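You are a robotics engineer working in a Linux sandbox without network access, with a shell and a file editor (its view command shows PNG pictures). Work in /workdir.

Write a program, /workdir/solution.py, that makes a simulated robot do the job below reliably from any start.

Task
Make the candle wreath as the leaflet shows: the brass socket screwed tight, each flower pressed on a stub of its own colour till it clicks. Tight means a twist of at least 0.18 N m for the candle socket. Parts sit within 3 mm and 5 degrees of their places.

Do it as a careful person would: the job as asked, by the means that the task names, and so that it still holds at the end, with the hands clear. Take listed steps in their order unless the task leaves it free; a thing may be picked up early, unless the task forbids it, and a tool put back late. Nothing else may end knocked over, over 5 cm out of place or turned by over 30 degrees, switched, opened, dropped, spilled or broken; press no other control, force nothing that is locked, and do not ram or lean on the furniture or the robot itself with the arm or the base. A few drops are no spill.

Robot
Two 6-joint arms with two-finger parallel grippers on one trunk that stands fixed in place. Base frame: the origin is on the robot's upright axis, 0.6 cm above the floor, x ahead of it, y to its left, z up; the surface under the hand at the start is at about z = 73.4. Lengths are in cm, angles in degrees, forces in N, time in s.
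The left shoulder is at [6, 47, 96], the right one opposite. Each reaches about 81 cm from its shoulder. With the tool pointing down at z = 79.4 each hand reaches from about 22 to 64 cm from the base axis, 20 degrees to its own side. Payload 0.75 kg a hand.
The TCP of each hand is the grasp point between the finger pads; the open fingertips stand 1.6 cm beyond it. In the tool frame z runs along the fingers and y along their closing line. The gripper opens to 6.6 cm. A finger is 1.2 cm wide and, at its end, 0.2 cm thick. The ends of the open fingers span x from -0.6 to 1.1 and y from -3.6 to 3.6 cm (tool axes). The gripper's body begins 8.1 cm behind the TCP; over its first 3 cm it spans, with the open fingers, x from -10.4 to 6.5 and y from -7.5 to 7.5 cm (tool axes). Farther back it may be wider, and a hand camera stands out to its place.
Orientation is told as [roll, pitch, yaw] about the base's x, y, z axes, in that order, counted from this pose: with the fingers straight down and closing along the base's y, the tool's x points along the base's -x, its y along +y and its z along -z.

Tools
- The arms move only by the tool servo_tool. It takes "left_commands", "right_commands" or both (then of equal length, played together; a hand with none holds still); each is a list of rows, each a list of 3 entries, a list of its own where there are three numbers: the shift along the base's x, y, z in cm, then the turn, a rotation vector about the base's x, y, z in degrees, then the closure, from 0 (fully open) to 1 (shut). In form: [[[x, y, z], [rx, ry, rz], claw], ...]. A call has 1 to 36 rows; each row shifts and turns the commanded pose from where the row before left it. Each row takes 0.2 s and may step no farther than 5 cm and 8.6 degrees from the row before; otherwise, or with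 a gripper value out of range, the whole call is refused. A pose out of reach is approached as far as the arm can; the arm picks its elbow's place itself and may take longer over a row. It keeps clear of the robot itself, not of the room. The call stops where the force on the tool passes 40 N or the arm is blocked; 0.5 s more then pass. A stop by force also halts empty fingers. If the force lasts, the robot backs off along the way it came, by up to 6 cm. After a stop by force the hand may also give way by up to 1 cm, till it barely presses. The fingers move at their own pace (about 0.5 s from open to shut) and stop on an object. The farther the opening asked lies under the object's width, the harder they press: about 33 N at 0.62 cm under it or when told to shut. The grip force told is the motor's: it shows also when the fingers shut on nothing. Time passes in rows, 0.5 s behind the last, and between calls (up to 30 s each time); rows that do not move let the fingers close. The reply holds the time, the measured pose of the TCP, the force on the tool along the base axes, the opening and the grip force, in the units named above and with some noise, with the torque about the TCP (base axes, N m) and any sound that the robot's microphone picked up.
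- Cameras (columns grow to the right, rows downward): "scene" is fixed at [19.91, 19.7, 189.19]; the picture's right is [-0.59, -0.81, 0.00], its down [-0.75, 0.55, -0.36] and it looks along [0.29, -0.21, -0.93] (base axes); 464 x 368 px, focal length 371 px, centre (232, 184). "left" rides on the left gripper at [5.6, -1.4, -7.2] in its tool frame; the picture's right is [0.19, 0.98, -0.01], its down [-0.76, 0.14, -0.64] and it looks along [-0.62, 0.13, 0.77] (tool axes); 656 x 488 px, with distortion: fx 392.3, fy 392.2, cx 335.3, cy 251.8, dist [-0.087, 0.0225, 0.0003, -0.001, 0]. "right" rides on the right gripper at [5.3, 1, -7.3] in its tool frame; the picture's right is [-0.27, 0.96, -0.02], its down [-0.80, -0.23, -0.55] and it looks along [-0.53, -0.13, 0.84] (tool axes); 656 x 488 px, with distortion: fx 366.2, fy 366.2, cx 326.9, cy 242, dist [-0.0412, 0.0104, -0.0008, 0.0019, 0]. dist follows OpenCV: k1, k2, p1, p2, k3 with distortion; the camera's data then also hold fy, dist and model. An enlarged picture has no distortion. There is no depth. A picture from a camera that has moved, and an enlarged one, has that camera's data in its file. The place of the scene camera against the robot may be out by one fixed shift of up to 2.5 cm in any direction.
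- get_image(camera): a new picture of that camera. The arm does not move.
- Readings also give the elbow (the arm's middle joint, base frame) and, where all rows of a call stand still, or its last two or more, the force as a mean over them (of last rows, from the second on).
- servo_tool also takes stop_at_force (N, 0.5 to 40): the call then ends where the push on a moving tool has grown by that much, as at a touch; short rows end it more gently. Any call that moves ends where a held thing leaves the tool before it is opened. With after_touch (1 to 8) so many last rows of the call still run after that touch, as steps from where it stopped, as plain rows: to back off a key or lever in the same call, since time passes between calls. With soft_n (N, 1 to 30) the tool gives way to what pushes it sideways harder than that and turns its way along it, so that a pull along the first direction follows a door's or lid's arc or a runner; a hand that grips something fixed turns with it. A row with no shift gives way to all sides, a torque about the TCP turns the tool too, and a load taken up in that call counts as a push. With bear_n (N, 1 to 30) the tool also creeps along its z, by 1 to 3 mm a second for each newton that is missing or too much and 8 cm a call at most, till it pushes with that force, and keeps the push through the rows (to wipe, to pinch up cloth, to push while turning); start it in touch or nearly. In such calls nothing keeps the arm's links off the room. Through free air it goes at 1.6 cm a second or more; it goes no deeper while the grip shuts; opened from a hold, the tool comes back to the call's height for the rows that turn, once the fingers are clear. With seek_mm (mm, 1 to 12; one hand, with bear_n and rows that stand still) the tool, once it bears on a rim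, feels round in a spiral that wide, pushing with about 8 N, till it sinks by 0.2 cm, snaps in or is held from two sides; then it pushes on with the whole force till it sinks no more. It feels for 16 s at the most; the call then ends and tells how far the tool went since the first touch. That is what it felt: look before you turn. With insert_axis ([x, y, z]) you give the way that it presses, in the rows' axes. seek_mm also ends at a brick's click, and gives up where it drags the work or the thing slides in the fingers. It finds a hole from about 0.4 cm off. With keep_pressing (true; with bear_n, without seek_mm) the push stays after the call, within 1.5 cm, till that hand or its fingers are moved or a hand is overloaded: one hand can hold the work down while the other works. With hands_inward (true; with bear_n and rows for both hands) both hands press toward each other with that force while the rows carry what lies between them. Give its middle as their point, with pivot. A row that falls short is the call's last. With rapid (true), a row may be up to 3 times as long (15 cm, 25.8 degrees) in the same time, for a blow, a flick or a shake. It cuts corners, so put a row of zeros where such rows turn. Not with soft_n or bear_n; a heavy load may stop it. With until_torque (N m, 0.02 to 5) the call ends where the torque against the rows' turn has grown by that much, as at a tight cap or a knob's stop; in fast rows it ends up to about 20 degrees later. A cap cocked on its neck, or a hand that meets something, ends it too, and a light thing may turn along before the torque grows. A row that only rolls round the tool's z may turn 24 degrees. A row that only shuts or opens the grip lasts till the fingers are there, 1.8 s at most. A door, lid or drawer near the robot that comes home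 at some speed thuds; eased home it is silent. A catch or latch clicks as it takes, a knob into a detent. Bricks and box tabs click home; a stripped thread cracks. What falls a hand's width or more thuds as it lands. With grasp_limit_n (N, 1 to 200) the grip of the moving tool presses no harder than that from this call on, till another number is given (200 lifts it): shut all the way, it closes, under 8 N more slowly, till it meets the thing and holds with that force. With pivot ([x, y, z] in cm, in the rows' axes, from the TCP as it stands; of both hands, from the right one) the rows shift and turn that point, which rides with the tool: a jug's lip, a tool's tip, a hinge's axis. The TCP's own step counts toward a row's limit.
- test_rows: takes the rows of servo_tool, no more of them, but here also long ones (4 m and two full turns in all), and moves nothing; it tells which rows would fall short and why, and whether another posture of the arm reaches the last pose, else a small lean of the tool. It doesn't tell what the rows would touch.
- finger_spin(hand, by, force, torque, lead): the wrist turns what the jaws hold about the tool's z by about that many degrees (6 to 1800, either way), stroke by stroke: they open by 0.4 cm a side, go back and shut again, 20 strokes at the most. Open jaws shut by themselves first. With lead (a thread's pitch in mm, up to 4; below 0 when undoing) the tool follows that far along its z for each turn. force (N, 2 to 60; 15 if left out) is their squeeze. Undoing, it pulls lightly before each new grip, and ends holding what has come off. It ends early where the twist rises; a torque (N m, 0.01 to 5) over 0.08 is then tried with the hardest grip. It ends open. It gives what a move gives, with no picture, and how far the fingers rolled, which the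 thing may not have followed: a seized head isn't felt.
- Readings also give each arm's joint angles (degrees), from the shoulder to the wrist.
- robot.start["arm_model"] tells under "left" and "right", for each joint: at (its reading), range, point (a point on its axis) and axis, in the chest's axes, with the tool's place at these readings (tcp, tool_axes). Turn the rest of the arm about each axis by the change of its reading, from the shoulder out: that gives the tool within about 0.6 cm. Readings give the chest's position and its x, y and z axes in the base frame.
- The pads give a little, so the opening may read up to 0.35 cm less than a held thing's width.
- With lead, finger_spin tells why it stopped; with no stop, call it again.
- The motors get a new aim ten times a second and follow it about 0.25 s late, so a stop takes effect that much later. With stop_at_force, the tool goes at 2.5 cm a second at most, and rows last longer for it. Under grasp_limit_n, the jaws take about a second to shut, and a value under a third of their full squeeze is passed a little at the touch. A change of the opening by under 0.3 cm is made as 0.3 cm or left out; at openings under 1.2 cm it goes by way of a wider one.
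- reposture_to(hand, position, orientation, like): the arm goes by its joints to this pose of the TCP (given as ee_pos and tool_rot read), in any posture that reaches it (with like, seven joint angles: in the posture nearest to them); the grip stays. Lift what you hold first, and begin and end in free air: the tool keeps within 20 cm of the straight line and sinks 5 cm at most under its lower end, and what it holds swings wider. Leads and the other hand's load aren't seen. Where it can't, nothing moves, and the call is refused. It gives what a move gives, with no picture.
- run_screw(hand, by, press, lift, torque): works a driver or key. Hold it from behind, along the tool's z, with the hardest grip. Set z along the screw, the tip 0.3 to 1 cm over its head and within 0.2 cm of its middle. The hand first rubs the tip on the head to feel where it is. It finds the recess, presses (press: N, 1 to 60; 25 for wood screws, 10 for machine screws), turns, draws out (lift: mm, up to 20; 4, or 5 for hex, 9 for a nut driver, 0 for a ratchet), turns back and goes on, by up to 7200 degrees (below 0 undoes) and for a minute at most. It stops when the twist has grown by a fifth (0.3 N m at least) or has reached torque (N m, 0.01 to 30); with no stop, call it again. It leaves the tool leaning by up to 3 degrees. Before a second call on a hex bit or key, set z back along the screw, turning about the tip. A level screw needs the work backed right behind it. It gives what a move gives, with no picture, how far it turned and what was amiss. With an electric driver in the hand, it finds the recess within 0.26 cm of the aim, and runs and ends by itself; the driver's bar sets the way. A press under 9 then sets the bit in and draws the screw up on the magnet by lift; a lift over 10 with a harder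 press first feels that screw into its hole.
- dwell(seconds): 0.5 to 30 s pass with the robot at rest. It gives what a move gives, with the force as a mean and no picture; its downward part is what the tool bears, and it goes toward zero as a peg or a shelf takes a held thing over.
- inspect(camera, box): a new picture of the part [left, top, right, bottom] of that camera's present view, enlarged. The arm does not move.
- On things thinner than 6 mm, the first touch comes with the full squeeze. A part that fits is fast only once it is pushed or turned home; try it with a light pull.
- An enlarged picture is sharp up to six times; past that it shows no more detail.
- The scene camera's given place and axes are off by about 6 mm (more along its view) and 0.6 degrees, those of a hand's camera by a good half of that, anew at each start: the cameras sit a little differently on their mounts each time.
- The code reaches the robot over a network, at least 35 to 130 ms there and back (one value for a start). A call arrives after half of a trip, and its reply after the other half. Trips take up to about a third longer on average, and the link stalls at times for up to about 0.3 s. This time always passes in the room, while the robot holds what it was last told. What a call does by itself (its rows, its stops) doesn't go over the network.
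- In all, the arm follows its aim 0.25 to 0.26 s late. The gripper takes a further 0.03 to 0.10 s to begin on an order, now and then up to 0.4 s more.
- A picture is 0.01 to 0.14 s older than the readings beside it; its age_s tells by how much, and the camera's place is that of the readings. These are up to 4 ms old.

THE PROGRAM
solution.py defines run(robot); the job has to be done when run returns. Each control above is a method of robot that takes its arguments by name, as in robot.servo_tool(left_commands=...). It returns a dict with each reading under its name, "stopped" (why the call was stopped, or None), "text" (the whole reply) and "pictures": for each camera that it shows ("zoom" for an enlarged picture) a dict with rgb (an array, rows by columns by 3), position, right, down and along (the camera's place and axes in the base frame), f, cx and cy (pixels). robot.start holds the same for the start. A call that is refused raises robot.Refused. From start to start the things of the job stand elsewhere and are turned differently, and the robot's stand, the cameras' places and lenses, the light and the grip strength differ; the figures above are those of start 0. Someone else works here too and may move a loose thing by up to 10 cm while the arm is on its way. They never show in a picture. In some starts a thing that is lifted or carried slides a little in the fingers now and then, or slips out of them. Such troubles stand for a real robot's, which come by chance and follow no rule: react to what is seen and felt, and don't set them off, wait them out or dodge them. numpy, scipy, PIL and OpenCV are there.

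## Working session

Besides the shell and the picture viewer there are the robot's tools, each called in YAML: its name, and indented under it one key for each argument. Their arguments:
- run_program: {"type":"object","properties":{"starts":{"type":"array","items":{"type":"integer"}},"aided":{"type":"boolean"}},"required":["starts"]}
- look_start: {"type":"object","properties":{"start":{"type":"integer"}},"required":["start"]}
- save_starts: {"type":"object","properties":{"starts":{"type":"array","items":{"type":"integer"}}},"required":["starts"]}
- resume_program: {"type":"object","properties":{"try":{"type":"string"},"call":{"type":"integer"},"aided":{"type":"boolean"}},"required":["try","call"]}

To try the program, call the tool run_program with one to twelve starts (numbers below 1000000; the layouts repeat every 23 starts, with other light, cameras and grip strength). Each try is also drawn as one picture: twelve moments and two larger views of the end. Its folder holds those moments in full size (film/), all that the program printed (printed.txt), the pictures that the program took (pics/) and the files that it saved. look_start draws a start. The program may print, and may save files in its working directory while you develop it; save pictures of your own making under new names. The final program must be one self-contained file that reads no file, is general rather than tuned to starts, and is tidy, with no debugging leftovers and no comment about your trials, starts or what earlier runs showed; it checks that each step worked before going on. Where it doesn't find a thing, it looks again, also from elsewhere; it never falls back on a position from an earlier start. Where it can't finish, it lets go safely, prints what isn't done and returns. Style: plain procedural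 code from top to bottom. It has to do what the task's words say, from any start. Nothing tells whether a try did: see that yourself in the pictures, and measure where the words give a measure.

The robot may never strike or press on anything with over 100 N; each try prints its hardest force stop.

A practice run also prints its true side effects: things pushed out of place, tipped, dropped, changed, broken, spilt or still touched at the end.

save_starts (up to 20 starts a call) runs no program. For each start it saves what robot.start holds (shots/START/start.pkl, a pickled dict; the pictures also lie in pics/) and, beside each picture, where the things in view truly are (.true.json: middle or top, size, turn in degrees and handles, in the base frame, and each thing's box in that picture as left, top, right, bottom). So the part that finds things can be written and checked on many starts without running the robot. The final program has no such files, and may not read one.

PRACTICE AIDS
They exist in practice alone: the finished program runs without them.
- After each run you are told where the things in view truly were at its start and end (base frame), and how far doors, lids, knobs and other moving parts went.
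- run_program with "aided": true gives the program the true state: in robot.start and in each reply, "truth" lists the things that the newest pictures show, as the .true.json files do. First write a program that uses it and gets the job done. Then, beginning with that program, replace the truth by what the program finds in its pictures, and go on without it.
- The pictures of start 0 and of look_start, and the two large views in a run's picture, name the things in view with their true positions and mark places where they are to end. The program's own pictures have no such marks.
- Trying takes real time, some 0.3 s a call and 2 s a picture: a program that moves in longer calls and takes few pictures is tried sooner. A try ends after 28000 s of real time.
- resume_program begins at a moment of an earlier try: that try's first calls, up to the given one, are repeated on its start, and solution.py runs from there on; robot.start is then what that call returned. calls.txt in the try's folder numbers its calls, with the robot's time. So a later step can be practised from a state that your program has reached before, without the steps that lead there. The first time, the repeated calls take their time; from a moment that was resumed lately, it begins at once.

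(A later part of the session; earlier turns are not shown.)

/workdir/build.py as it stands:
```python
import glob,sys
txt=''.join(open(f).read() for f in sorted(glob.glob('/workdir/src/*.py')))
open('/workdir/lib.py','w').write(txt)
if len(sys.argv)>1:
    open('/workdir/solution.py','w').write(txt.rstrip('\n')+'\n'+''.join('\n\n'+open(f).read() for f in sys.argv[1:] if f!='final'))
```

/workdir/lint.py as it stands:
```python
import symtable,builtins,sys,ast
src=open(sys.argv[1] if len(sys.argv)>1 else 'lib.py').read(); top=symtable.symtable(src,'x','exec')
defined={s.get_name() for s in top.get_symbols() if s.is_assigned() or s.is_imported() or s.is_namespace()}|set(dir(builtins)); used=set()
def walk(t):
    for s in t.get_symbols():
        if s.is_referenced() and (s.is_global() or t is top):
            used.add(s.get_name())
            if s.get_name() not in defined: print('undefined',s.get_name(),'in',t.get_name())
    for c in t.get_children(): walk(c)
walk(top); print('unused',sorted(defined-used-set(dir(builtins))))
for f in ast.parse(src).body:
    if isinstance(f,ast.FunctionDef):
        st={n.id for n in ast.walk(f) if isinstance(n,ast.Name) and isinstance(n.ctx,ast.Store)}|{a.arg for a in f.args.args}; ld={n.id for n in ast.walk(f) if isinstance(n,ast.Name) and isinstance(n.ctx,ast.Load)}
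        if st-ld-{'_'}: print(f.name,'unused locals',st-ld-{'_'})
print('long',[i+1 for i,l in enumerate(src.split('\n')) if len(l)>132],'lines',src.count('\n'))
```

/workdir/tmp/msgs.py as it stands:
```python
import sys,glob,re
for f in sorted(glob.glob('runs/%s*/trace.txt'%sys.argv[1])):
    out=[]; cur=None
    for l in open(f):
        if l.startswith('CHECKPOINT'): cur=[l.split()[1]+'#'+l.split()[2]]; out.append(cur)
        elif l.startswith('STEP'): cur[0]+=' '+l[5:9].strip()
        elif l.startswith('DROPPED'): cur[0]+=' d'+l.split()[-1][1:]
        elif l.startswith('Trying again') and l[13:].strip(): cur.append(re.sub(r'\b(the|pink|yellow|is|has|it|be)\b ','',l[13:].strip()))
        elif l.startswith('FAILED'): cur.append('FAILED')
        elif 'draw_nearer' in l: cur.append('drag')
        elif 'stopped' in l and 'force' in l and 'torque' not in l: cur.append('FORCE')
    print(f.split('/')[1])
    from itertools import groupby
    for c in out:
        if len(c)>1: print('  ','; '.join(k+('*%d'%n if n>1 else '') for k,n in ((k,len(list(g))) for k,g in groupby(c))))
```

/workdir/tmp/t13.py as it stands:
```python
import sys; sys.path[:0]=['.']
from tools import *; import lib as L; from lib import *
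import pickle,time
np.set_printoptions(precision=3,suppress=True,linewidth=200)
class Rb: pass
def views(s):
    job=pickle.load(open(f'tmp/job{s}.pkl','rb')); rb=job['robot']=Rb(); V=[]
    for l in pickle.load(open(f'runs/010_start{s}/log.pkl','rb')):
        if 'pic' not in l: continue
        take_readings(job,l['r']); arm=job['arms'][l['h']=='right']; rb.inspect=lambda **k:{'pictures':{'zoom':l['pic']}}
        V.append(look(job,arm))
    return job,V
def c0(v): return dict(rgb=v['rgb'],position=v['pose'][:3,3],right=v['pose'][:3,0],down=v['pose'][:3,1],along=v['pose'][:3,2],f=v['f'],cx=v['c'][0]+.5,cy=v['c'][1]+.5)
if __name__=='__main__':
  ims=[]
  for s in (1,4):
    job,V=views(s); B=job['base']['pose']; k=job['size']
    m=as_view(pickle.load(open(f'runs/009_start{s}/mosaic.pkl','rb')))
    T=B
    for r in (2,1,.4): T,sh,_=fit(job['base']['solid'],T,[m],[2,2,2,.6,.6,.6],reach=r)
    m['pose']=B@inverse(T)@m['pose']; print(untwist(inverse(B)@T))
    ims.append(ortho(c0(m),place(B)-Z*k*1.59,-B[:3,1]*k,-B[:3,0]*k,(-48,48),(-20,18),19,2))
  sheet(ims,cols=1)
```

```bash
cd /workdir && cat src/80_fitting.py src/90_main.py
```

```text
# ---------------------------------------------------------------- fitting parts on the base
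# A step names a kind of part, its seat on the base, the height over that seat at which the two first meet
# ("entry"), the height from which the part comes ("lift") and where the base stands for it ("berth").

TIGHT, WRIST_FRICTION = 0.18, 0.1


def misfit(job, part, seat):
    """How far a part is off its seat sideways and upward, and by what angle."""
    off = inverse(job["base"]["pose"] @ seat) @ part["pose"] @ part["likes"]
    off = off[np.trace(off, axis1=1, axis2=2).argmax()]
    angle = angle_between(off[:3, 2], Z) if len(part["likes"]) > 2 else length(turn_vector(off))
    return length(off[:2, 3]), off[2, 3], angle


def entered(job, part, step):
    aside, height, angle = misfit(job, part, step["seat"])
    return aside < 0.3 and height < step["entry"] - 0.3 and angle < 10


def watch_step(job, step, height=0.0):
    """Both hands' views of a step's seat and of its part at a height over it."""
    model = job["kit"][step["kind"]]
    middle = middle_of(model, job["base"]["pose"] @ step["seat"])
    return watch(job, middle + Z * (height / 2 - 1), max(8, model["radius"] + 1 + height / 2))


def enter(job, arm, step, seat):
    """Bring the load into its seat. Where it catches, draw back and aim a little away from that place."""
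    part, entry, caught = arm["load"], step["entry"], np.zeros(3)
    for attempt in range(8):
        if attempt or step["lift"] > entry + 3:
            move(job, arm, tool_for(arm, job["base"]["pose"] @ seat, entry + 1.3))
            measure_load(job, arm, watch_step(job, step, entry))
        pose = shift(-0.04 * unit(caught)) @ job["base"]["pose"] @ seat
        if gap(job, arm_hulls(arm, reach(arm, tool_for(arm, pose)), arm["width"]), obstacles(job, None, [part])) < -0.3:
            raise Trouble("the %s sits too deep in the fingers" % part["kind"])
        pushes = []
        for height in (1.3, 0.8, 0.5, 0.3, 0.2, 0.15, 0.15)[attempt > 0:]:
            move(job, arm, tool_for(arm, pose, entry + height))
            pushes.append(arm["force"][2])
            if height < 0.4 and (length((place(part["pose"]) - place(pose))[:2]) < 0.07 or pushes[-1] > pushes[1] + 2.5):
                break
        lower(job, arm, pose, entry + 0.15, entry - 0.45, 0.3)
        measure_load(job, arm, watch_step(job, step, entry))
        if entered(job, part, step):
            return
        caught += unit((place(part["pose"]) - place(job["base"]["pose"] @ seat)) * [1, 1, 0])
        move(job, arm, shift(Z * 1.8) @ arm["tool"], learn=0)
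    move(job, arm, tool_for(arm, job["base"]["pose"] @ seat, step["lift"]))
    raise Trouble("the %s does not go in" % part["kind"])


def press_home(job, arm, step, seat):
    """Press the load down ever harder: a flower till it clicks, anything else till it is seen to be home."""
    part, pose = arm["load"], job["base"]["pose"] @ seat
    lower(job, arm, pose, height_over(part, pose), 0, 0.4)
    for force in range(4, 30, 4):
        if "snap" in job["heard"] or height_over(part, pose) < -0.6:
            return
        push(job, arm, tool_for(arm, pose, height_over(part, pose)), moved(arm["tool"], PAD), force)
        if "flower" not in part["kind"]:
            measure_load(job, arm, watch_step(job, step))
            if misfit(job, part, step["seat"])[1] < 0.15:
                return


def turn_socket(job, arm, angle, force, **options):
    """Turn the socket clockwise while pressing it down, which keeps the base from turning along."""
    pose = arm["load"]["pose"]
    goal = turn(-Z * angle, place(pose)) @ turn_onto(pose[:3, 2], Z, place(pose)) @ arm["tool"]
    return push(job, arm, goal, place(pose), force, **options)


def tighten(job, arm):
    """Turn on in small steps till the twist is high, stays low or the fingers slide down. Returns the twists read."""
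    twists, roll, top = np.zeros(1), arm["q"][5], arm["tool"][2, 3]
    while len(twists) < (18 if twists.max() > TIGHT else 9) and np.sum(twists > 2 * TIGHT) < 2 and arm["tool"][2, 3] > top - 0.5:
        roll += 2 * (twists[-1] < 2 * TIGHT)
        turn_socket(job, arm, roll - arm["q"][5], 8 - 6 * (top - arm["tool"][2, 3]))
        twists = np.append(twists, arm["twist"])
    return list(twists)


def measure_seated(job, step, views):
    """Measure how a step's part sits on the base with the hands off it. Tells whether it is there."""
    part = step["part"]
    guess(job, part, views, place(part["pose"]), [0 * Z], np.outer(np.arange(-0.5, step["entry"], 0.1), Z))
    there = refit(job, part, views, [0.3] * 3 + [3] * 3).max() > SHOWN
    aside, height, angle = misfit(job, part, step["seat"])
    if there and aside < 0.7 and height < step["entry"] and angle < 15:
        part["seat"] = inverse(job["base"]["pose"]) @ part["pose"]
        return True
    return False


def over_socket(job, arm, foot, roll):
    """Set the open fingers round the socket, with the wrist on its axis and at this roll."""
    q = reach(arm, shift(foot + Z * (2.4 * job["size"] + PAD[2])) @ FINGERS_DOWN)
    glide(job, arm, [np.r_[q[:5], roll]], rest=1)


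def screw_down(job, arm, step):
    """Turn the socket stroke by stroke till it is down on the ring and the twist passes the mark and the wrist's friction."""
    part, base, twists = arm["load"], job["base"], []
    for _ in range(14):
        free = not twists and turn_socket(job, arm, 0, 11)
        while free and arm["q"][5] < 105:
            free = turn_socket(job, arm, min(91, 122 - arm["q"][5]), 11, until_torque=0.15)
        if not free or arm["twist"] > TIGHT:
            felt = tighten(job, arm)
            twists = sorted(twists + felt) if max(felt) > TIGHT else []
        base["pose"] = shift((place(part["pose"]) - place(base["pose"])) * [1, 1, 0]) @ base["pose"]
        open_hand(job, arm, 3.2 * job["size"] + 0.9)
        over_socket(job, arm, place(base["pose"]) + Z * part["seat"][2, 3], arm["q"][5])
        if not measure_seated(job, step, watch(job, place(base["pose"]), BASE_RADIUS, True)):
            raise Trouble("the socket is not seen on its stud")
        if twists and np.mean(twists[-3:]) > TIGHT + WRIST_FRICTION and misfit(job, part, step["seat"])[1] < 0.15:
            step["tight"] = True
            return
        centre = place(base["pose"]) + Z * part["seat"][2, 3]
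        for roll in (arm["q"][5], *[arm["q"][5] % 30 - 150] * 2):
            over_socket(job, arm, centre, roll)
        work_jaws(job, arm, 0)
        arm["load"], arm["grip"] = part, inverse(arm["tool"]) @ shift(centre)
        part["pose"] = shift(centre)


def check(job, step):
    """Look whether a step's part sits right, and tell what is amiss. The socket may have shifted the ring."""
    part, views = step["part"], watch_step(job, step)
    if not measure_seated(job, step, views):
        return "is not on its seat"
    aside, height, angle = misfit(job, part, step["seat"])
    if "flower" in step["kind"]:
        if "snap" not in job["heard"]:
            return "has not clicked"
    elif np.hypot(aside, height) > 0.28 or angle > 4.5:
        return "sits askew"
    if step["kind"] == "socket":
        if "tight" not in step:
            return "is not tight"
        ring = fitted_ring(job)
        refit(job, ring, views, [0.1, 0.1, 0.02, 0, 0, 0], reach=0.3)
        ring["seat"] = shift(moved(inverse(job["base"]["pose"]), place(ring["pose"])) * [1, 1, 0])
    part["finished"] = True
    return None


def fitted_ring(job):
    return next(part for part in fitted_parts(job) if part["kind"] == "ring")


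def second_look(job, step):
    """Check a step from two new sides. Tells whether it is done after all; a part that is off its seat is loose again."""
    part = step["part"]
    for arm in job["arms"]:
        take_post(job, arm, moved(part["pose"], part["solid"]["skin"][::10]), part)
    amiss = check(job, step)
    if amiss == "is not on its seat":
        del step["part"], part["seat"]
        raise Trouble("the %s has come off" % step["kind"])
    return amiss is None


def seat_costs(job, kind):
    """What each grip costs at the seat.

    The socket is screwed along the wrist's axis, a flower's stem should be in view, and the bow goes in best from above.
    """
    grips = job["kit"][kind]["grips"]
    if kind == "socket":
        return np.where((length(grips[:, :2, 3]) < 0.05) & (grips[:, 2, 2] < -0.999), 0, np.inf)
    if "flower" in kind:
        return np.where(grips[:, 2, 0] < -0.35, 0, 8)
    return np.where(grips[:, 2, 2] < -0.75, 0, 8 * (kind == "bow"))


def fit_part(job, step):
    """Bring a step's part to its seat, or take it anew where it is, and make it fast."""
    kind, part, planned = step["kind"], step.get("part"), job["base"]["pose"]
    extra = seat_costs(job, kind)
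    if kind == "chimney":
        step["seat"][:2, 3] = fitted_ring(job)["seat"][:2, 3]
    if part:
        carries = cheapest_chain(job, dict(part, lift=0), [], [(part["pose"], 0, 0)], extra, [part])[1]
        if not carries:
            raise Trouble("no hand gets at the %s" % kind)
        carry = dict(carries[0], goal=part["pose"])
        if not grasp(job, part, carry):
            raise Trouble("the %s has shifted" % kind)
    else:
        parts = [each for each in loose_parts(job) if each["kind"] == kind]
        if not parts:
            raise Trouble("no %s is in sight" % kind)
        carry = fetch(job, parts, [(planned @ step["seat"], step["lift"], 0)], extra)
    arm, seat = carry["arm"], inverse(planned) @ carry["goal"]
    part, goal = arm["load"], job["base"]["pose"] @ seat
    if "seat" not in part:
        bring_over(job, arm, goal, step["lift"])
    home = tool_for(arm, goal)
    hover = reach(arm, home @ shift(-Z * HOVER))
    arm["booked"] = [reach(arm, home), hover, raised(arm, hover)]
    if kind == "socket":
        arm["booked"] = [np.r_[q[:5], roll] for q in arm["booked"] for roll in range(-180, 180, 30)]
    take_post(job, other(job, arm), moved(shift(Z * step["entry"]) @ goal, part["solid"]["skin"][::10]), part)
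    arm["booked"] = []
    if "seat" not in part:
        job["heard"] = ""
        measure_load(job, arm, watch_step(job, step, step["lift"]))
        enter(job, arm, step, seat)
        step["part"] = part
        part.update(seat=seat, lift=step["lift"])
    if kind == "socket":
        screw_down(job, arm, step)
    else:
        press_home(job, arm, step, seat)
    if arm["load"]:
        open_hand(job, arm, carry["loose"])
    withdraw(job, arm)
    amiss = check(job, step)
    if amiss:
        raise Trouble("the %s %s" % (kind, amiss))
    if kind == "socket":
        look_over(job)


# ---------------------------------------------------------------- the job

ATTEMPTS = 8


def swept_by_base(job, thing, start, end):
    """How near the base's rim comes to a thing while it slides from one point to another."""
    points = (moved(thing["pose"], thing["solid"]["skin"][::3]) - start)[:, :2]
    way = (end - start)[:2]
    along = np.clip(points @ way / max(way @ way, 1e-9), 0, 1)
    return length(points - along[:, None] * way).min() - BASE_RADIUS * job["size"]


def choose_berth(job, inset):
    """A place for the base that a hand reaches from straight above, at least inset from the board's front edge."""
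    home, board = job["base"]["pose"], job["board"]["pose"]

    def cost(end):
        far = min(length((end - place(arm["mount"]))[:2]) for arm in job["arms"])
        overhang = STUB_CIRCLE * job["size"] - BOARD_HALF[0] * job["size"] - moved(inverse(board), end)[0]
        in_the_way = sum(swept_by_base(job, part, place(home), end) < 1 for part in loose_parts(job))
        excess = np.maximum([far - 55, far - 57.5, end[0] - 48, overhang - 5], 0) @ [1, 12, 1.5, 3]
        return excess + 4 * in_the_way + 5 * (overhang > 0) + length(end - place(home)) / 20

    ends = place(home) + grid(np.arange(0, (inset - BOARD_HALF[0]) * job["size"], -0.4), np.arange(-14, 14, 0.4)) @ board[:3, :3].T
    ends = [end for end in ends if swept_by_base(job, job["board"], place(home), end) > 0.6]
    return shift(min(ends, key=cost) - place(home)) @ home


def slide_base(job, berth):
    """Take the base by its slot, leaning away from the wreath, and slide it over the board once its way is clear."""
    base = job["base"]
    slack = 2.0 if base.get("berth") is berth else 1.0
    for _ in range(12):
        put_base(job, base["pose"])
        off = untwist(inverse(berth) @ base["pose"]) / slack
        if (length(off[:2]) < 0.9 and abs(off[5]) < 8) or any(part["kind"] == "bow" for part in fitted_parts(job)):
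            base["berth"] = berth
            return
        in_the_way = [part for part in loose_parts(job) if swept_by_base(job, part, place(base["pose"]), place(berth)) < 0.8]
        solid, things = assembly(job, job["kit"])
        upright = 20 * np.maximum(0.3 - base["grips"][:, 0, 2], 0) * (len(things) > 3)
        carries = cheapest_chain(job, dict(base, solid=solid), [], [(berth, 0, 0)], upright, things)[1]
        if in_the_way:
            set_aside(job, in_the_way[0])
        elif not carries:
            make_room(job, base, [(berth, 0, 0)], 0.0, 0)
        elif grasp(job, base, carries[0]):
            arm, slack = carries[0]["arm"], min(slack + 0.4, 2.0)
            for _ in range(3):
                move(job, arm, tool_for(arm, berth), 0.4)
            put_base(job, standing([*base["pose"][:2, 3], berth[2, 3]], heading(base["pose"][:3, 0])))
            open_hand(job, arm, carries[0]["loose"])
            withdraw(job, arm)
            watch(job, moved(base["pose"], -X * STUB_CIRCLE), 9)
    raise Trouble("the base does not slide to its place")


def leaflet_steps(job):
    """The steps in the leaflet's order. Each stub's colour is read from the scene picture."""
    size, home = job["size"], job["base"]["pose"]
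    job["berth"], steady = choose_berth(job, 2), choose_berth(job, STUB_CIRCLE)
    way = place(steady) - place(home)
    last = shift(unit(way) * min(length(way), 2.2)) @ home
    stubs = [toward(angle) * STUB_CIRCLE for angle in sorted(STUB_ANGLES, key=lambda angle: abs(wrapped(angle)))]
    shafts = moved(home, (np.array(stubs)[:, None] + np.outer(np.arange(1, 3.3, 0.2), Z)) * size)
    pinkness = (likeness(job["mosaic"], shafts, "pink") - likeness(job["mosaic"], shafts, "yellow")).mean(1)
    rows = [("ring", np.eye(4), STUD_TOP, 3.2, job["berth"]),
            ("socket", shift(Z * RING_FLOOR), STUD_TOP - RING_FLOOR, 3.0, job["berth"])]
    rows += [("arc", standing(toward(angle) * STUB_CIRCLE + Z * 0.06, angle), STUB_SHOULDER, 4.8, berth)
             for angle, berth in ((45, job["berth"]), (-45, job["berth"]), (135, steady), (-135, steady))]
    for kind, pink in (("pink flower", True), ("yellow flower", False)):
        rows += [(kind, shift(stub + Z * STUB_SHOULDER), STUB_TOP - STUB_SHOULDER, 3.0, steady)
                 for stub, hue in zip(stubs, pinkness) if (hue > np.median(pinkness)) == pink]
    rows += [("bow", standing(-X * SLOT_OUT + Z * (SLOT_TOP - 1.09), 90), 1.09, 3.0, last),
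             ("candle", shift(Z * (RING_FLOOR + SOCKET_FLOOR)), 1.82, 3.6, last),
             ("chimney", shift(Z * RING_FLOOR), 1.09, 11.5, last)]
    return [{"kind": kind, "seat": shift(place(seat) * (size - 1)) @ seat, "entry": entry * size, "lift": lift, "berth": berth}
            for kind, seat, entry, lift, berth in rows]


def do_step(job, step):
    """Carry out a step. After any trouble, let go, look the whole table over and try again."""
    job["failed"] = []
    for attempt in range(ATTEMPTS):
        try:
            if attempt:
                look_over(job)
            if "part" not in step or not second_look(job, step):
                slide_base(job, step["berth"])
                fit_part(job, step)
            return
        except (Trouble, ValueError, job["robot"].Refused) as trouble:
            print("Trying again:", trouble)
            job["failed"] += job["trying"]
    raise Trouble("the %s could not be fitted" % step["kind"])


def prepare(job):
    """Calibrate, find everything and list the steps."""
    for _ in range(3):
        try:
            survey(job, begin(job))
            return leaflet_steps(job)
        except Trouble as trouble:
            print("Looking again:", trouble)
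    raise Trouble("the kit could not be made out")


def finish(job):
    for _ in range(3):
        try:
            return clear_hands(job)
        except (Trouble, job["robot"].Refused) as trouble:
            print("The hands are not clear yet:", trouble)


def run(robot):
    job, steps = new_job(robot), [{"kind": "whole wreath"}]
    try:
        steps = prepare(job)
        while steps:
            do_step(job, steps[0])
            steps.pop(0)
        print("The wreath is done.")
    except (Trouble, robot.Refused) as trouble:
        print("Stopped: %s. Not done: %s." % (trouble, ", ".join(step["kind"] for step in steps)))
    finish(job)
```

```bash
cd /workdir && cat src/60_grips.py src/62_finding.py
```

```text
# ---------------------------------------------------------------- planning grips
# A hold is where the fingers may close on a part: middle, closing line, width and how poor a hold it is.
# A grip is a tool pose in the part's frame. A part's "likes" are the turns that leave it looking the same.

PAD = np.array([0.33, 0.0, 1.1])
HOVER, LIFT, REGRIP_COST = 4.0, 3.0, 7.0
BETWEEN_HANDS, ASIDE = [[31, 0], [31, 0], [31, 0], [33, 18], [33, -18]], [[33, 28], [33, -28]]


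def grips_on(solid, holds, size):
    grips = []
    for middle, across, width, poor in holds:
        upright = shift(np.multiply(middle, size))
        upright[:3, :3] = np.transpose([np.cross(across, -Z), across, -Z])
        for lean in np.arange(0, 360, 7.5):
            tool = upright @ turn(Y * lean) @ shift(-PAD)
            skin = moved(inverse(tool), solid["skin"])
            skin[:, 1] = np.abs(skin[:, 1]) - width * size / 2
            if min((skin @ piece["planes"][:, :3].T + piece["planes"][:, 3]).max(1).min() for piece in FINGERS[1]) > -0.1:
                grips += [(upright @ turn(Y * lean) @ turn(Z * roll) @ shift(-PAD), width * size, poor) for roll in (0, 180)]
    return dict(zip(("grips", "widths", "poor"), map(np.array, zip(*grips))))


def rests_on(solid, downs):
    """The poses in which a solid stands over the origin with each of these directions pointing down."""
    poses = [turn_onto(down + 1e-9 * X, -Z) @ shift(-solid["skin"].mean(0)) for down in downs]
    return [shift(-Z * moved(pose, solid["faces"])[..., 2].min()) @ pose for pose in poses]


def kit(size):
    """For each kind of part: its solid, its grips, its likes and the ways it can rest on a table."""
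    spins = [turn(Z * angle) for angle in range(0, 360, 15)]
    over = turn(X * 180, Z * CHIMNEY_HEIGHT * size / 2)
    flower = [(Z * 2.3, Y, 3.85, 0), (Z * 0.7, Y, 1.8, 3)], spins, [-Z, X * 1.8 - Z, X, Z]
    kinds = {
        "ring": (ring_solid(), [(Z * 0.7, Y, 5.81, 0), (Z * 0.95, Y, 5.81, 0.5), (Z * 0.35, Y, 5.81, 2)], spins, [-Z, Z, X]),
        "socket": (socket_solid(), [(X * PAD[0] / size + Z * 2.4, Y, 3.15, 0.5), (Z * 2.5, Y, 3.15, 0), (Z * 1.7, Y, 3.15, 0.5)],
                   spins, [-Z, X, Z]),
        "base": (base_solid(), [(Z * 0.9 - X * SLOT_OUT, Y, 3.17, 0)], spins[:1], [-Z]),
        "arc": (arc_solid(), [((toward(angle) - X) * STUB_CIRCLE + Z * 1.1, toward(angle), 3.62, (angle / 20) ** 2)
                              for angle in range(-32, 33, 8)], spins[:1], [-Z, X, -X]),
        "pink flower": (flower_solid("pink"), *flower),
        "yellow flower": (flower_solid("yellow"), *flower),
        "bow": (bow_solid(), [(Z * 3.0, Y, 1.2, 0)] + [([0, y, 3.38], X, 6.0, 2) for y in (-0.25, 0.25)],
                spins[::12], [-Z, Y, X - Z, X * 2.4 - Z]),
        "candle": (candle_solid(), [(Z * z, Y, 2.21, abs(z - 4.2) / 3) for z in (3.2, 4.2, 5.2)], spins, [-Z, X]),
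        "chimney": (chimney_solid(), [(Z * z, Y, 5.0, abs(z - 6.5) / 3) for z in (5.2, 6.5, 8, 9.3)],
                    spins + [over @ spin for spin in spins], [-Z, X])}
    made = {}
    for kind, (solid, holds, likes, downs) in kinds.items():
        solid = scaled(solid, size)
        middle = solid["skin"].mean(0)
        made[kind] = dict(new_thing(kind, solid, None), likes=np.array(likes), rests=rests_on(solid, downs), middle=middle,
                          radius=length(solid["skin"] - middle).max(), **grips_on(solid, holds, size))
    return made


def middle_of(part, pose=None):
    return moved(part["pose"] if pose is None else pose, part["middle"])


def strain(q, tools):
    """How awkward these postures are: a straight elbow or wrist, a rolled forearm or a leaning hand."""
    lean = np.degrees(np.arccos(np.clip(-tools[..., 2, 2], -1, 1)))
    cost = ((np.maximum(50 - q[..., 2], 0) / 13) ** 3 + (np.maximum(40 - q[..., 4], 0) / 16) ** 2 + (q[..., 3] / 70) ** 2
            + (q[..., 5] / 130) ** 2 + (lean / 35) ** 2 + (tools[..., 2, 1] / 0.3) ** 2)
    return np.where(in_range(q), cost, np.inf)


def options(arm, part, pose, lift, extra):
    """The grips with which an arm reaches a part at this pose: their numbers, tool poses and costs."""
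    tools = (pose @ part["likes"])[:, None] @ part["grips"]
    extra = np.broadcast_to(extra, len(part["grips"]))
    like, grip = np.nonzero((tools[..., 2, 2] < -0.3) & (np.abs(tools[..., 2, 1]) < 0.4) & np.isfinite(extra))
    tools = tools[like, grip]
    cost = np.max([strain(reach(arm, each), each) for each in (tools, shift(Z * lift) @ tools)], axis=0) + extra[grip]
    good = np.isfinite(cost) & in_range(reach(arm, tools @ shift(-Z * HOVER)))
    return grip[good], tools[good], cost[good]


def room_for(job, arm, tool, width, lift, around, close_by):
    """What it costs for lack of room to come to this grip, leave it and lift it, and the best opening for that."""
    way_in = reach(arm, np.array([tool @ shift(-Z * back) for back in (0, HOVER / 2, HOVER)]))
    way_in = [*way_in, raised(arm, way_in[-1], 2.5), raised(arm, way_in[-1])]
    way_up = reach(arm, np.array([shift(Z * up) @ tool for up in (lift / 2, lift)]))
    checks = [(q, around) for q in (*way_in, *way_up)] + [(q, close_by) for q in way_in]
    best = np.inf, OPENING
    if all(gap(job, arm_hulls(arm, q, 0)[4:], tree) > 0.9 for q, tree in checks):
        for opening in np.minimum(width + np.array([2.0, 1.3, 0.7]), OPENING):
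            cost = (min(width + 2, OPENING) - opening) ** 2
            fingers = [each for q in (*way_in, *way_up) for each in arm_hulls(arm, q, opening)[:4]]
            if cost < best[0] and gap(job, fingers[:4 * len(way_in)], close_by) > 0.12:
                room = gap(job, fingers, around, False)
                best = min(best, (cost + 8 * max(0.8 - room, 0) ** 2 if room > 0.12 else np.inf, opening))
    return best


def cheapest_chain(job, part, stops, goals, extra, spare=()):
    """The cheapest carries that take a part to one of the goals, by way of any of the stops.

    Each stop and goal is a pose with the height from which it is entered and a cost. extra is what each
    grip costs on top at a goal. The spared things do not count as obstacles. Tool poses like those at
    which this step has already failed cost more.
    """
    stations, count = [(part["pose"], part.get("lift", LIFT), 0)] + stops + goals, len(part["grips"])
    found = [(k * count, s, *options(arm, part, pose, lift, extra if s > len(stops) else 0))
             for k, arm in enumerate(job["arms"]) for s, (pose, lift, _) in enumerate(stations)]
    key = np.concatenate([first + grip for first, _, grip, _, _ in found])
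    at = np.concatenate([np.full(len(grip), s) for _, s, grip, _, _ in found])
    tools = np.concatenate([each[3] for each in found])
    cost = np.concatenate([each[4] + stations[each[1]][2] for each in found]) + (part["poor"][key % count] + REGRIP_COST) / 2
    for tool in job["failed"]:
        cost += 4 * np.exp(-(((tools - tool) / [0.4, 0.4, 0.4, 3]) ** 2).sum((1, 2)))
    around, openings = obstacles(job, None, [part, *spare]), {}
    for _ in range(1500):
        left = np.where(np.arange(len(stations)) > len(stops), 0.0, np.inf)
        for _ in range(4):
            held = np.full(2 * count, np.inf)
            np.minimum.at(held, key, cost + left[at])
            np.minimum.at(left, at, cost + held[key])
        if not np.isfinite(left[0]):
            break
        chain = []
        while not chain or at[chain[-1]] <= len(stops):
            chain.append(np.where(at == (at[chain[-1]] if chain else 0), cost + held[key], np.inf).argmin())
            chain.append(np.where(key == key[chain[-1]], cost + left[at], np.inf).argmin())
        fresh = set(chain) - set(openings)
        for i in fresh:
            (pose, lift, _), width = stations[at[i]], part["widths"][key[i] % count]
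            close_by = cKDTree(np.r_[moved(pose, part["solid"]["skin"]), moved(job["board"]["pose"], job["board"]["rim"])])
            cramped, openings[i] = room_for(job, job["arms"][key[i] // count], tools[i], width, lift, around, close_by)
            cost[i] += cramped
        if not fresh:
            return left[0], [{"arm": job["arms"][key[i] // count], "width": part["widths"][key[i] % count],
                              "grip": inverse(part["pose"]) @ tools[i], "wide": openings[i], "loose": openings[j],
                              "goal": tools[j] @ inverse(tools[i]) @ part["pose"]} for i, j in zip(chain[::2], chain[1::2])]
    return np.inf, []


def free_spots(job, part, wishes):
    """Free places on the table in front of the board, near those wished for and out of the base's way."""
    spots = grid(np.arange(26, 50), np.arange(-40, 41))
    spots[:, 2] = ground(job, spots).min()
    margin = -moved(inverse(job["board"]["pose"]), spots)[:, 0] - BOARD_HALF[0] * job["size"]
    berth = length((spots - place(job["berth"]))[:, :2]) - BASE_RADIUS * job["size"]
    room = np.min([obstacles(job, None, [part]).query(spots + Z)[0], margin + 2, berth], axis=0) - part["radius"]
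    chosen = []
    for wish in wishes:
        cost = length(spots[:, :2] - wish) / 3 - np.minimum(room, 6)
        best = np.where(room > 2.5, cost, np.inf).argmin()
        chosen += [spots[best]] * int(room[best] > 2.5)
        room[length(spots - spots[best]) < 5] = 0
    return chosen


def resting_poses(model, step=15):
    """The ways a part can rest at the origin; each with the number of its face, 0 for the usual one."""
    return [(turn(Z * yaw) @ rest, face) for face, rest in enumerate(model["rests"])
            for yaw in range(0, 360 if abs(rest[2, 2]) < 0.99 else 360 // len(model["likes"]), step)]


def table_stops(job, part, wishes):
    """Where a part can be put down. An overturned arc is stood on an end, leaning so that it falls the right way up."""
    if part["kind"] == "arc":
        downs = [Y * 2.5 - Z, -Y * 2.5 - Z, Z] if part["pose"][2, 2] < -0.6 else [-Z]
        part = dict(part, rests=rests_on(part["solid"], downs))
    return [(shift(spot) @ pose, LIFT, 1.5 * face) for spot in free_spots(job, part, wishes) for pose, face in resting_poses(part)]


def plan(job, part, goals, extra=0.0, spare=()):
    """The cost and the carries that bring a part to one of the goals, putting it down in between if need be."""
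    cost, carries = cheapest_chain(job, part, [], goals, extra, spare)
    if cost < 2 * REGRIP_COST + 2:
        return cost, carries
    return cheapest_chain(job, part, table_stops(job, part, BETWEEN_HANDS), goals, extra, spare)


# ---------------------------------------------------------------- finding the loose parts
# A hue is red against green, green against blue and lightness, on a log scale and measured from the board's grey.

HUES = {"brass": ([0.15, 0.78, 0.1], [0.19, 0.4, 1.1]), "foot": ([0.15, 0.78, 0.1], [0.19, 0.4, 1.1]),
        "green": ([-0.42, 0.4, -0.4], [0.17, 0.3, 0.8]), "pink": ([0.36, -0.25, 0.3], [0.15, 0.15, 0.6]),
        "yellow": ([0.05, 0.8, 0.25], [0.11, 0.33, 0.55]), "purple": ([0.3, -0.7, -0.1], [0.15, 0.27, 0.7]),
        "cream": ([0.03, 0.14, 0.4], [0.1, 0.15, 0.5]), "glass": ([-0.13, 0.04, 0.1], [0.13, 0.26, 0.6])}
CLEARLY_SEEN = 0.54


def hue_at(view, points):
    rgb = sample(view["rgb"], project(view, points))
    return np.log(rgb + np.float32(8)) @ np.float32([[1, 0, 1 / 3], [-1, 1, 1 / 3], [0, -1, 1 / 3]]) - view.get("grey", 0)


def balanced(job, view):
    """The view with the hue that the board has in it."""
    points = moved(job["board"]["pose"], grid(np.arange(-12, 13), np.arange(-38, 39)))
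    points = points[in_picture(view, project(view, points)) & (ground(job, points) < points[:, 2] + 0.5)]
    points = points[~hidden(place(view["pose"]), points, view["screens"])]
    return dict(view, grey=np.median(hue_at(view, points), axis=0) if len(points) > 60 else job["mosaic"]["grey"])


def likeness(view, points, paint):
    """How much the picture looks like this paint at these points, from 0 to 1."""
    usual, spread = np.float32(HUES[paint])
    return np.exp(-0.5 * ((hue_at(view, points) - usual) ** 2 @ spread ** -2))


def match(view, solid, pose, shifts):
    """How well a solid's outline and paint agree with a picture, for each of these shifts."""
    eye = moved(inverse(pose), place(view["pose"]))
    names = np.array(PAINTS)[solid["paint"]]
    i = np.flatnonzero(((unit(eye - solid["skin"]) * solid["normal"]).sum(1) > 0.2) & (names != "other"))
    i = i[::len(i) // 50 + 1]
    i = i[~hidden(eye, solid["skin"][i], solid["faces"])]
    points = moved(pose, solid["skin"][i])[:, None] + shifts
    colour = sum(likeness(view, points[names[i] == name], name).sum(0) for name in set(names[i])) / max(len(i), 1)
    return sweep(view, solid, pose, shifts) * np.minimum(colour / 0.6, 0.92 + colour / 10)


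def rub_out(view, things):
    """Take what the arms and these things cover out of a close-up."""
    covered = np.zeros(view["rgb"].shape[:2], np.uint8)
    for faces in [view["screens"]] + [moved(thing["pose"], thing["solid"]["faces"]) for thing in things]:
        pixels = project(view, faces)
        for corners in pixels[np.abs(pixels).max((1, 2)) < 1e4]:
            cv2.fillConvexPoly(covered, corners.round().astype(np.int32), 1)
    near = cv2.dilate(covered, np.ones((3, 3), np.uint8))
    return dict(view, rgb=view["rgb"] * (1 - covered)[..., None], ways=view["ways"] * (1 - near)[..., None])


def candidates(view, spots, model, count):
    """The likeliest resting poses for one kind of part, each with whether it lies on its usual face."""
    paint = max(HUES, key=lambda name: np.sum(model["solid"]["paint"] == PAINTS.index(name)))
    spots = spots[likeness(view, patch(1.4, 0.7)[:, None] + spots + Z * 1.5, paint).mean(0) > 0.12]
    tiles, found = spots[:, :2] // 9, []
    for tile in np.unique(tiles, axis=0):
        here = spots[np.all(tiles == tile, axis=1)]
        for pose, face in resting_poses(model, 10 if model["radius"] > 5 else 15):
            scores = match(view, model["solid"], shift(here.mean(0)) @ pose, here - here.mean(0))
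            for _ in range(3):
                found.append((scores.max(), shift(here[scores.argmax()]) @ pose, face == 0))
                scores[length(here - here[scores.argmax()]) < 2.5] = 0
    chosen = []
    for score, pose, usual in sorted(found, key=lambda each: -each[0]):
        alike = [each for each, _ in chosen if length(middle_of(model, pose) - middle_of(model, each)) < 3]
        if score > 0.1 and len(chosen) < count and all(length(each[2, :3] - pose[2, :3]) > 0.1 for each in alike):
            chosen.append((pose, usual))
    return chosen


def overlap(one, two):
    def within(a, b):
        planes = b["hull"]["planes"] @ inverse(b["pose"]) @ a["pose"]
        return np.mean((a["solid"]["skin"] @ planes[:, :3].T + planes[:, 3]).max(1) < 0)
    return within(one, two) + within(two, one) > 0.25


def loose_parts(job):
    return [thing for thing in job["things"][3:] if "seat" not in thing]


def fitted_parts(job):
    return [thing for thing in job["things"] if "seat" in thing]


def missing(job, kind):
    return (4 if kind == "arc" or "flower" in kind else 1) - sum(thing["kind"] == kind for thing in job["things"])


def grounded(job, solid, pose, view):
    """The pose, shifted along the line of sight till the solid just touches the ground."""
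    ray = moved(pose, solid["skin"]).mean(0) - place(view["pose"])
    points = moved(pose, solid["edge"])
    return shift(-ray / ray[2] * np.percentile(points[:, 2] - ground(job, points, 0.6), 2)) @ pose


def turned_over(part):
    return part["pose"] @ turn(X * 180, Z * part["solid"]["faces"][..., 2].max() / 2)


def way_up(part, view):
    """A part's pose, turned over if need be. Inner edges tell which way up ring and socket lie, and the leaves an arc."""
    solid, pose, over = part["solid"], part["pose"], turned_over(part)
    if part["kind"] not in ("ring", "socket", "arc") or "seat" in part or abs(pose[2, 2]) < 0.9:
        return pose
    if part["kind"] != "arc":
        return over if shown(view, solid, over) > shown(view, solid, pose) + 0.15 else pose
    top = moved(pose, solid["skin"][solid["normal"] @ pose[2, :3] > 0.8])
    top = top[in_picture(view, project(view, top)) & ~hidden(place(view["pose"]), top, view["screens"])]
    if len(top) < 150:
        return pose
    near = close_up(view, top, 1, 10)
    leafy = np.percentile(length(sample(near["edges"], project(near, top))), 40) > 1.0
    return pose if leafy == (pose[2, 2] > 0) else over


def find_parts(job, view):
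    """Add the missing parts that a view shows to the things in the room."""
    spots = grid(np.arange(*AREA_X, 0.35), np.arange(*AREA_Y, 0.35))
    spots[:, 2] = ground(job, spots)
    spots = spots[in_picture(view, project(view, spots))]
    coarse, fine = (rub_out(close_up(view, spots, 6, detail), job["things"][1:]) for detail in (6, 10))
    busy = sample(cv2.GaussianBlur(length(coarse["ways"]) ** 2, (0, 0), 1.5 * coarse["per_cm"]), project(coarse, spots + Z * 1.5))
    rated = []
    for model in (model for kind, model in job["kit"].items() if missing(job, kind)):
        likely = spots[busy > (0.06 if model["kind"] == "chimney" else 0.22)]
        for pose, usual in candidates(coarse, likely, model, 3 * missing(job, model["kind"]) + 6):
            for tilt in (0, 8) if model["kind"] in ("arc", "ring", "bow") else (0,):
                found = fit(model["solid"], pose, [view], [0.5, 0.5, 0, tilt, tilt, 6], shift(middle_of(model, pose)), 0.5)[0]
                found = grounded(job, model["solid"], found, view)
                score = match(fine, model["solid"], found, np.zeros((1, 3)))[0]
                if score > (0.5 if model["kind"] in ("ring", "socket", "candle", "chimney") else 0.36):
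                    rated.append(dict(model, pose=found, score=score + 0.08 * usual - 0.006 * tilt))
    for part in sorted(rated, key=lambda each: -each["score"]):
        if missing(job, part["kind"]) and not any(overlap(part, each) for each in loose_parts(job)):
            job["things"].append(dict(part, pose=way_up(part, view)))


def find_clutter(job, view):
    """Points on a mound over whatever else covers the table."""
    spots = grid(np.arange(*AREA_X), np.arange(AREA_Y[0] - 12, AREA_Y[1] + 12)).reshape(AREA_X[1] - AREA_X[0], -1, 3)
    spots[..., 2] = ground(job, spots)
    view = rub_out(close_up(view, spots.reshape(-1, 3), 1, 2), job["things"])
    hue = hue_at(view, spots)
    table = (spots[..., 2] == spots[..., 2].min()) & (hue[..., 2] > -2)
    strange = table & (length((hue - np.median(hue[table], axis=0)) * [1, 0.6, 0]) > 0.12)
    depth = ndimage.distance_transform_edt(ndimage.binary_fill_holes(ndimage.binary_opening(strange, iterations=2)))
    return (spots + Z * np.minimum(depth, 6)[..., None])[depth > 0]


def forget_doubtful(job):
    """Strike the loose parts that are not seen clearly from the things in the room, and tell their places."""
    places = [middle_of(part) for part in loose_parts(job) if part["score"] < CLEARLY_SEEN]
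    job["things"] = [thing for thing in job["things"] if "seat" in thing or thing.get("score", 1) >= CLEARLY_SEEN]
    return places


def look_around(job, places):
    """Seek the missing parts with the hands' cameras, first at these places and then all over the table."""
    for target in [*places, *(grid([38, 62], [-48, -24, 0, 24, 48]) + Z * job["board"]["pose"][2, 3])]:
        if not any(missing(job, kind) for kind in job["kit"]):
            return
        arm = nearest_arm(job, target)
        park(job, other(job, arm))
        postures, ways = viewpoints(arm, target, (36,))
        tree = obstacles(job, arm)
        order = np.argsort(ways[:, 2] + length(postures[:, 3::2]) / 400)
        for q in [q for q in postures[order[:30]] if clearance(job, arm, q, tree) >= 3][:1]:
            travel(job, arm, q)
            find_parts(job, balanced(job, look(job, arm)))


def find_board(job, view):
    """Follow the board where it has been pushed."""
    solid, pose = scaled(board_solid(), job["size"]), job["board"]["pose"]
    found = fit(solid, pose, [view], [2, 2, 0, 0, 0, 3], reach=3.2)[0]
    if shown(view, solid, found) > shown(view, solid, pose) + 0.1:
        job["board"]["pose"] = found


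def survey(job, mosaic, unsettled=None):
    """Find board and base, the loose parts that are no longer where they were, and what else is in the way."""
    base = job["base"]
    find_board(job, mosaic)
    job["mosaic"] = mosaic = balanced(job, mosaic)
    middle = find_disc(mosaic, [job["size"]], place(base["pose"]))[0]
    solid = assembly(job, job["kit"].keys() - {"chimney"})[0]
    put_base(job, find_turn(solid, standing(middle, heading(base["pose"][:3, 0])), [mosaic]))
    for part in loose_parts(job):
        near = close_up(mosaic, moved(part["pose"], part["solid"]["skin"]), 1, 10)
        part["score"] = 0 if part is unsettled else match(near, part["solid"], part["pose"], patch(0.3, 0.06)).max()
    forget_doubtful(job)
    find_parts(job, mosaic)
    look_around(job, forget_doubtful(job))
    job["clutter"] = find_clutter(job, mosaic)
```

```bash
cd /workdir && cat exp/scramble.py && cat tv.sh && cat tmp/vw.py && python3 tmp/msgs.py 041 | cut -c1-220 | head -80
```

```text
_prepare=prepare
def prepare(job):
    steps=_prepare(job); rng=np.random.default_rng(job['robot'].n+int(job['size']*1e4))
    for kind,downs in (('arc',[Y*2.5+Z,-Y*2.5+Z]),('ring',[Z]),('socket',[X]),('candle',[X])):
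        try:
            parts=[p for p in loose_parts(job) if p['kind']==kind]; m=dict(parts[0],rests=rests_on(parts[0]['solid'],downs))
            goals=[(shift(s)@P,LIFT,0) for s in free_spots(job,m,ASIDE) for P,_ in resting_poses(m)]
            tr('SCRAMBLE',kind); c=fetch(job,parts,goals); put_down(job,c['arm'],c['goal'],c['loose'])
        except Trouble as e: print('scramble',e)
        clear_hands(job); job['things']=job['things'][:3]; look_over(job)
    print(' '.join('%s%d'%(p['kind'][:2],angle_between(p['pose'][:3,2],Z)) for p in loose_parts(job) if p['pose'][2,2]<.8))
    return [s for s in steps if s['kind'] in ('ring','socket','arc','candle','chimney')]
LIMIT=9000
def run(robot): dev_run(robot,tries=5)
#!/bin/bash
# tv.sh RUN STEP [all]: trace of one step
awk -v a="CHECKPOINT s$2 " -v b="CHECKPOINT s$(($2+1)) " 'index($0,b)==1{f=0} index($0,a)==1{f=1} f' /workdir/runs/$1/trace.txt | grep -v "stops so far" | if [ -z "$3" ]; then grep -v "^      move"; else cat; fi | tr -s ' ' | sed 's/\[ /[/g; s/ \]/]/g; s/\([[ -]\)0\.\([0-9]\)/\1.\2/g; s/array(//g; s/[),]//g; s/ w \[\]//'
import sys; sys.path[:0]=['.','tmp']
from t13 import *
def views(run):
    f=open(f'runs/{run}/views.pkl','rb')
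    while True:
        try: v=pickle.load(f)
        except EOFError: return
        yield v
def dec(v): return dict(v,rgb=cv2.imdecode(v['rgb'],1))
def jobof(run,k):
    job,n=pickle.load(open(f'runs/{run}/s{k}.pkl','rb')); job['kit']=kit(job['size']); job['board']['rim']=board_slab(.3)['edge']*job['size']
    for p in job['things'][3:]: p.update(job['kit'][p['kind']],pose=p['pose'])
    return jobTraceback (most recent call last):
  File "/workdir/tmp/msgs.py", line 10, in <module>
    elif 'draw_nearer' in l: cur.append('drag')
                             ^^^^^^^^^^
AttributeError: 'NoneType' object has no attribute 'append'
```

```bash
cd /workdir && cat exp/dev.py exp/trace.py exp/full.py | cut -c1-260; ls runs/041_start45 | head -40
```

```text
import pickle,time,os,traceback,builtins
np.set_printoptions(precision=2,suppress=True,linewidth=200)
LOG=[]; T0=time.time(); TRACE=open('trace.txt','w',buffering=1)
def tr(*a): builtins.print(*a,file=TRACE)
def print(*a): builtins.print(*a); tr(*a)
class Counted:
    def __init__(s,r,n=0): s.r=r; s.n=n; s.start=r.start; s.Refused=r.Refused
    def __getattr__(s,k):
        def f(**a):
            if time.time()-T0>LIMIT: raise KeyboardInterrupt
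            s.n+=1; r=getattr(s.r,k)(**a)
            for l in r['text'].split('\n'):
                if (k not in('inspect','get_image') or l.startswith('heard')) and not l.startswith(('t:','left_','right_','chest','left joints','right joints','truth','stops so far')): tr('      #%d'%s.n,l[:200])
            return r
        return f
def checkpoint(job,name):
    pickle.dump((dict(job,robot=None),job['robot'].n),open(name+'.pkl','wb')); tr('CHECKPOINT',name,job['robot'].n,'t',job['reply']['t'])
def restore(robot,path):
    job,n=pickle.load(open(path,'rb')); job['robot']=Counted(robot,n)
    if 'left_ee_pos' in robot.start: take_readings(job,robot.start)
    job['kit']=kit(job['size']); job['board']['rim']=board_slab(.3)['edge']*job['size']
    for p in job['things'][3:]: p.update(job['kit'][p['kind']],pose=p['pose'])
    return job
def note(label,view,*things):
    LOG.append((label,dict(view,rgb=cv2.imencode('.jpg',view['rgb'],[1,96])[1]),[(t['kind'],t['pose'].copy()) for t in things]))
def dump(job): pickle.dump((job['size'],LOG),open('log.pkl','wb'))
LIMIT=20000
def dev_run(robot,path=None,count=99,tries=3):
    job=restore(robot,path) if path else new_job(Counted(robot))
    try:
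        if not path:
            job['steps']=prepare(job)
            tr('size %.3f found %d'%(job['size'],len(loose_parts(job))),'calls',job['robot'].n,'%.0fs cpu %.0f'%(time.time()-T0,time.process_time()))
        steps=job['steps']; globals()['ATTEMPTS']=tries; out=[]; fails=0
        while steps and count:
            count-=1; checkpoint(job,'s%d'%(17-len(steps))); n=job['robot'].n; st=steps[0]; tr('STEP',st['kind'])
            try:
                do_step(job,st); tr('RESULT',st['kind'],np.array(misfit(job,st['part'],st['seat']))); out.append('%s%d'%(st['kind'][:2],job['robot'].n-n))
            except Trouble as e:
                print('FAILED',17-len(steps),e); fails+=1; finish(job); survey(job,scene_mosaic(job))
                if fails>3: break
            steps.pop(0)
        checkpoint(job,'s%d'%(17-len(steps))); finish(job); print(' '.join(out))
    except BaseException: print(traceback.format_exc()[-700:])
    finally: dump(job); import resource; print('%.0fs cpu %.0f mem %d'%(time.time()-T0,time.process_time(),resource.getrusage(0).ru_maxrss/1000))
def traced():
    G=globals(); _move,_refit,_push,_watch,_jaws=move,refit,push,watch,work_jaws
    def tmove(job,arm,goal,step=1.0,learn=0.7):
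        z=arm['tool'][2,3]; r=_move(job,arm,goal,step,learn); tr('      move%s z%.2f'%(' ' if learn else '*',goal[2,3]),moved(arm['tool'],PAD)-moved(goal,PAD),turn_vector(arm['tool']@inverse(goal)).round(1),arm['force'].round(1)); return r
    def trefit(job,part,views,spread,frame=None,reach=0.5,**k):
        P=part['pose']; sh=_refit(job,part,views,spread,frame,reach,**k); fr=shift(place(P)) if frame is None else frame
        tr('    fit[%d]'%len(LOG),part['kind'],untwist(inverse(fr)@part['pose']@inverse(P)@fr),sh,'at',moved(inverse(job['base']['pose']),place(part['pose'])),'tilt %.1f'%angle_between(part['pose'][:3,2],Z),'w',[a['width'] for a in job['arms'] if a['load']])
        for v in views:
            if id(v['rgb'])==SEEN.get('ids',{}).get(id(v['rgb']),(0,))[0]: LOG[SEEN['ids'][id(v['rgb'])][1]][2][0]=(part['kind'],part['pose'].copy())
            else:
                SEEN['ids']=dict(list(SEEN.get('ids',{}).items())[-3:]); SEEN['ids'][id(v['rgb'])]=(id(v['rgb']),len(LOG),v['rgb']); note('#%d'%job['robot'].n,v,part,job['base'])
        return sh
    def tpush(job,arm,goal,point,force,**o):
        r=_push(job,arm,goal,point,force,**o); tr('      push %.0f'%force,'z%.2f'%arm['tool'][2,3],place(arm['tool'])-place(goal),turn_vector(arm['tool']@inverse(goal)).round(1),arm['force'].round(1),'q5 %.0f tw %.2f'%(arm['q'][5],arm['twist'])); return r
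    def twatch(job,*a,**k):
        B=job['base']['pose']; SCORES.clear()
        try: V=_watch(job,*a,**k)
        except Trouble: tr('    base #%d lost'%job['robot'].n,np.array(SCORES)); raise
        tr('    base #%d'%job['robot'].n,np.array(SCORES),untwist(inverse(B)@job['base']['pose'])[[0,1,5]],[moved(v['pose']@inverse(x['tool']@x['eye']),a[0])-a[0] for v,x in zip(V,[x for x in job['arms'] if at_work(x)])]); return V
    _picture,_shown=picture,shown
    def tpicture(job,arm,box):
        v=_picture(job,arm,box)
        if 'kit' in job and arm: pickle.dump((job['robot'].n,arm['hand'],dict(v,rgb=cv2.imencode('.jpg',v['rgb'],[1,97])[1]),[(t['kind'],t['pose'],{k:t[k] for k in('seat','finished') if k in t}) for t in job['things']],[dict({k:a[k] for k in('q','width','tool'
        return v
    def tshown(view,solid,pose):
        s=_shown(view,solid,pose); SCORES.append(s); return s
    G.update(picture=tpicture,shown=tshown)
    def named(name):
        f=G[name]
        def g(job,*a,**k):
            tr('  #%d %s'%(job['robot'].n,name),*[x.get('hand') or x.get('kind') or '%s wide %.1f'%(x['arm']['hand'],x['wide']) for x in a if isinstance(x,dict) and 'rgb' not in x]); r=f(job,*a,**k)
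            if name in('grasp','bring_over','take_post'): arm=a[1]['arm'] if name=='grasp' else a[0]; tr('    q',arm['q'].round(0),'lean %.0f w %.2f'%(angle_between(arm['tool'][:3,2],-Z),arm['width']),r)
            return r
        G[name]=g
    for name in 'grasp put_down bring_over take_post enter press_home screw_down check draw_nearer survey unload set_aside open_hand second_look'.split(): named(name)
    def tjaws(job,arm,width,force=200):
        tw=arm['twist']; _jaws(job,arm,width,force); tr('      jaws',arm['width'],'tw before',tw)
    G.update(work_jaws=tjaws,move=tmove,refit=trefit,push=tpush,watch=twatch)
SEEN={}; SCORES=[]; VIEWS=open('views.pkl','wb')
traced()
LIMIT=10000
def run(robot): dev_run(robot,tries=5)
calls.txt
film
film.png
log.pkl
pics
printed.txt
s10.pkl
s11.pkl
s12.pkl
s13.pkl
s14.pkl
s15.pkl
s16.pkl
s17.pkl
s9.pkl
solution.py
trace.txt
views.pkl
```

```bash
cd /workdir && python3 build.py final && python3 lint.py; wc solution.py && head -30 solution.py && cp solution.py tmp/final_042.py
```

```text
unused ['run']
long [] lines 2151
  2151  13782 106710 solution.py
"""Assemble the candle wreath with two arms.

Lengths are in cm and angles in degrees; poses are 4x4 matrices in the base frame.
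"""
import cv2
import numpy as np
from scipy import ndimage
from scipy.optimize import least_squares
from scipy.spatial import ConvexHull, cKDTree
from scipy.spatial.transform import Rotation

# ---------------------------------------------------------------- geometry

X, Y, Z = np.eye(3)


def unit(v):
    v = np.asarray(v, float)
    return v / np.maximum(np.linalg.norm(v, axis=-1, keepdims=True), 1e-12)


def length(v):
    return np.linalg.norm(v, axis=-1)


def heading(v):
    return np.degrees(np.arctan2(v[1], v[0]))


def toward(angle):
```

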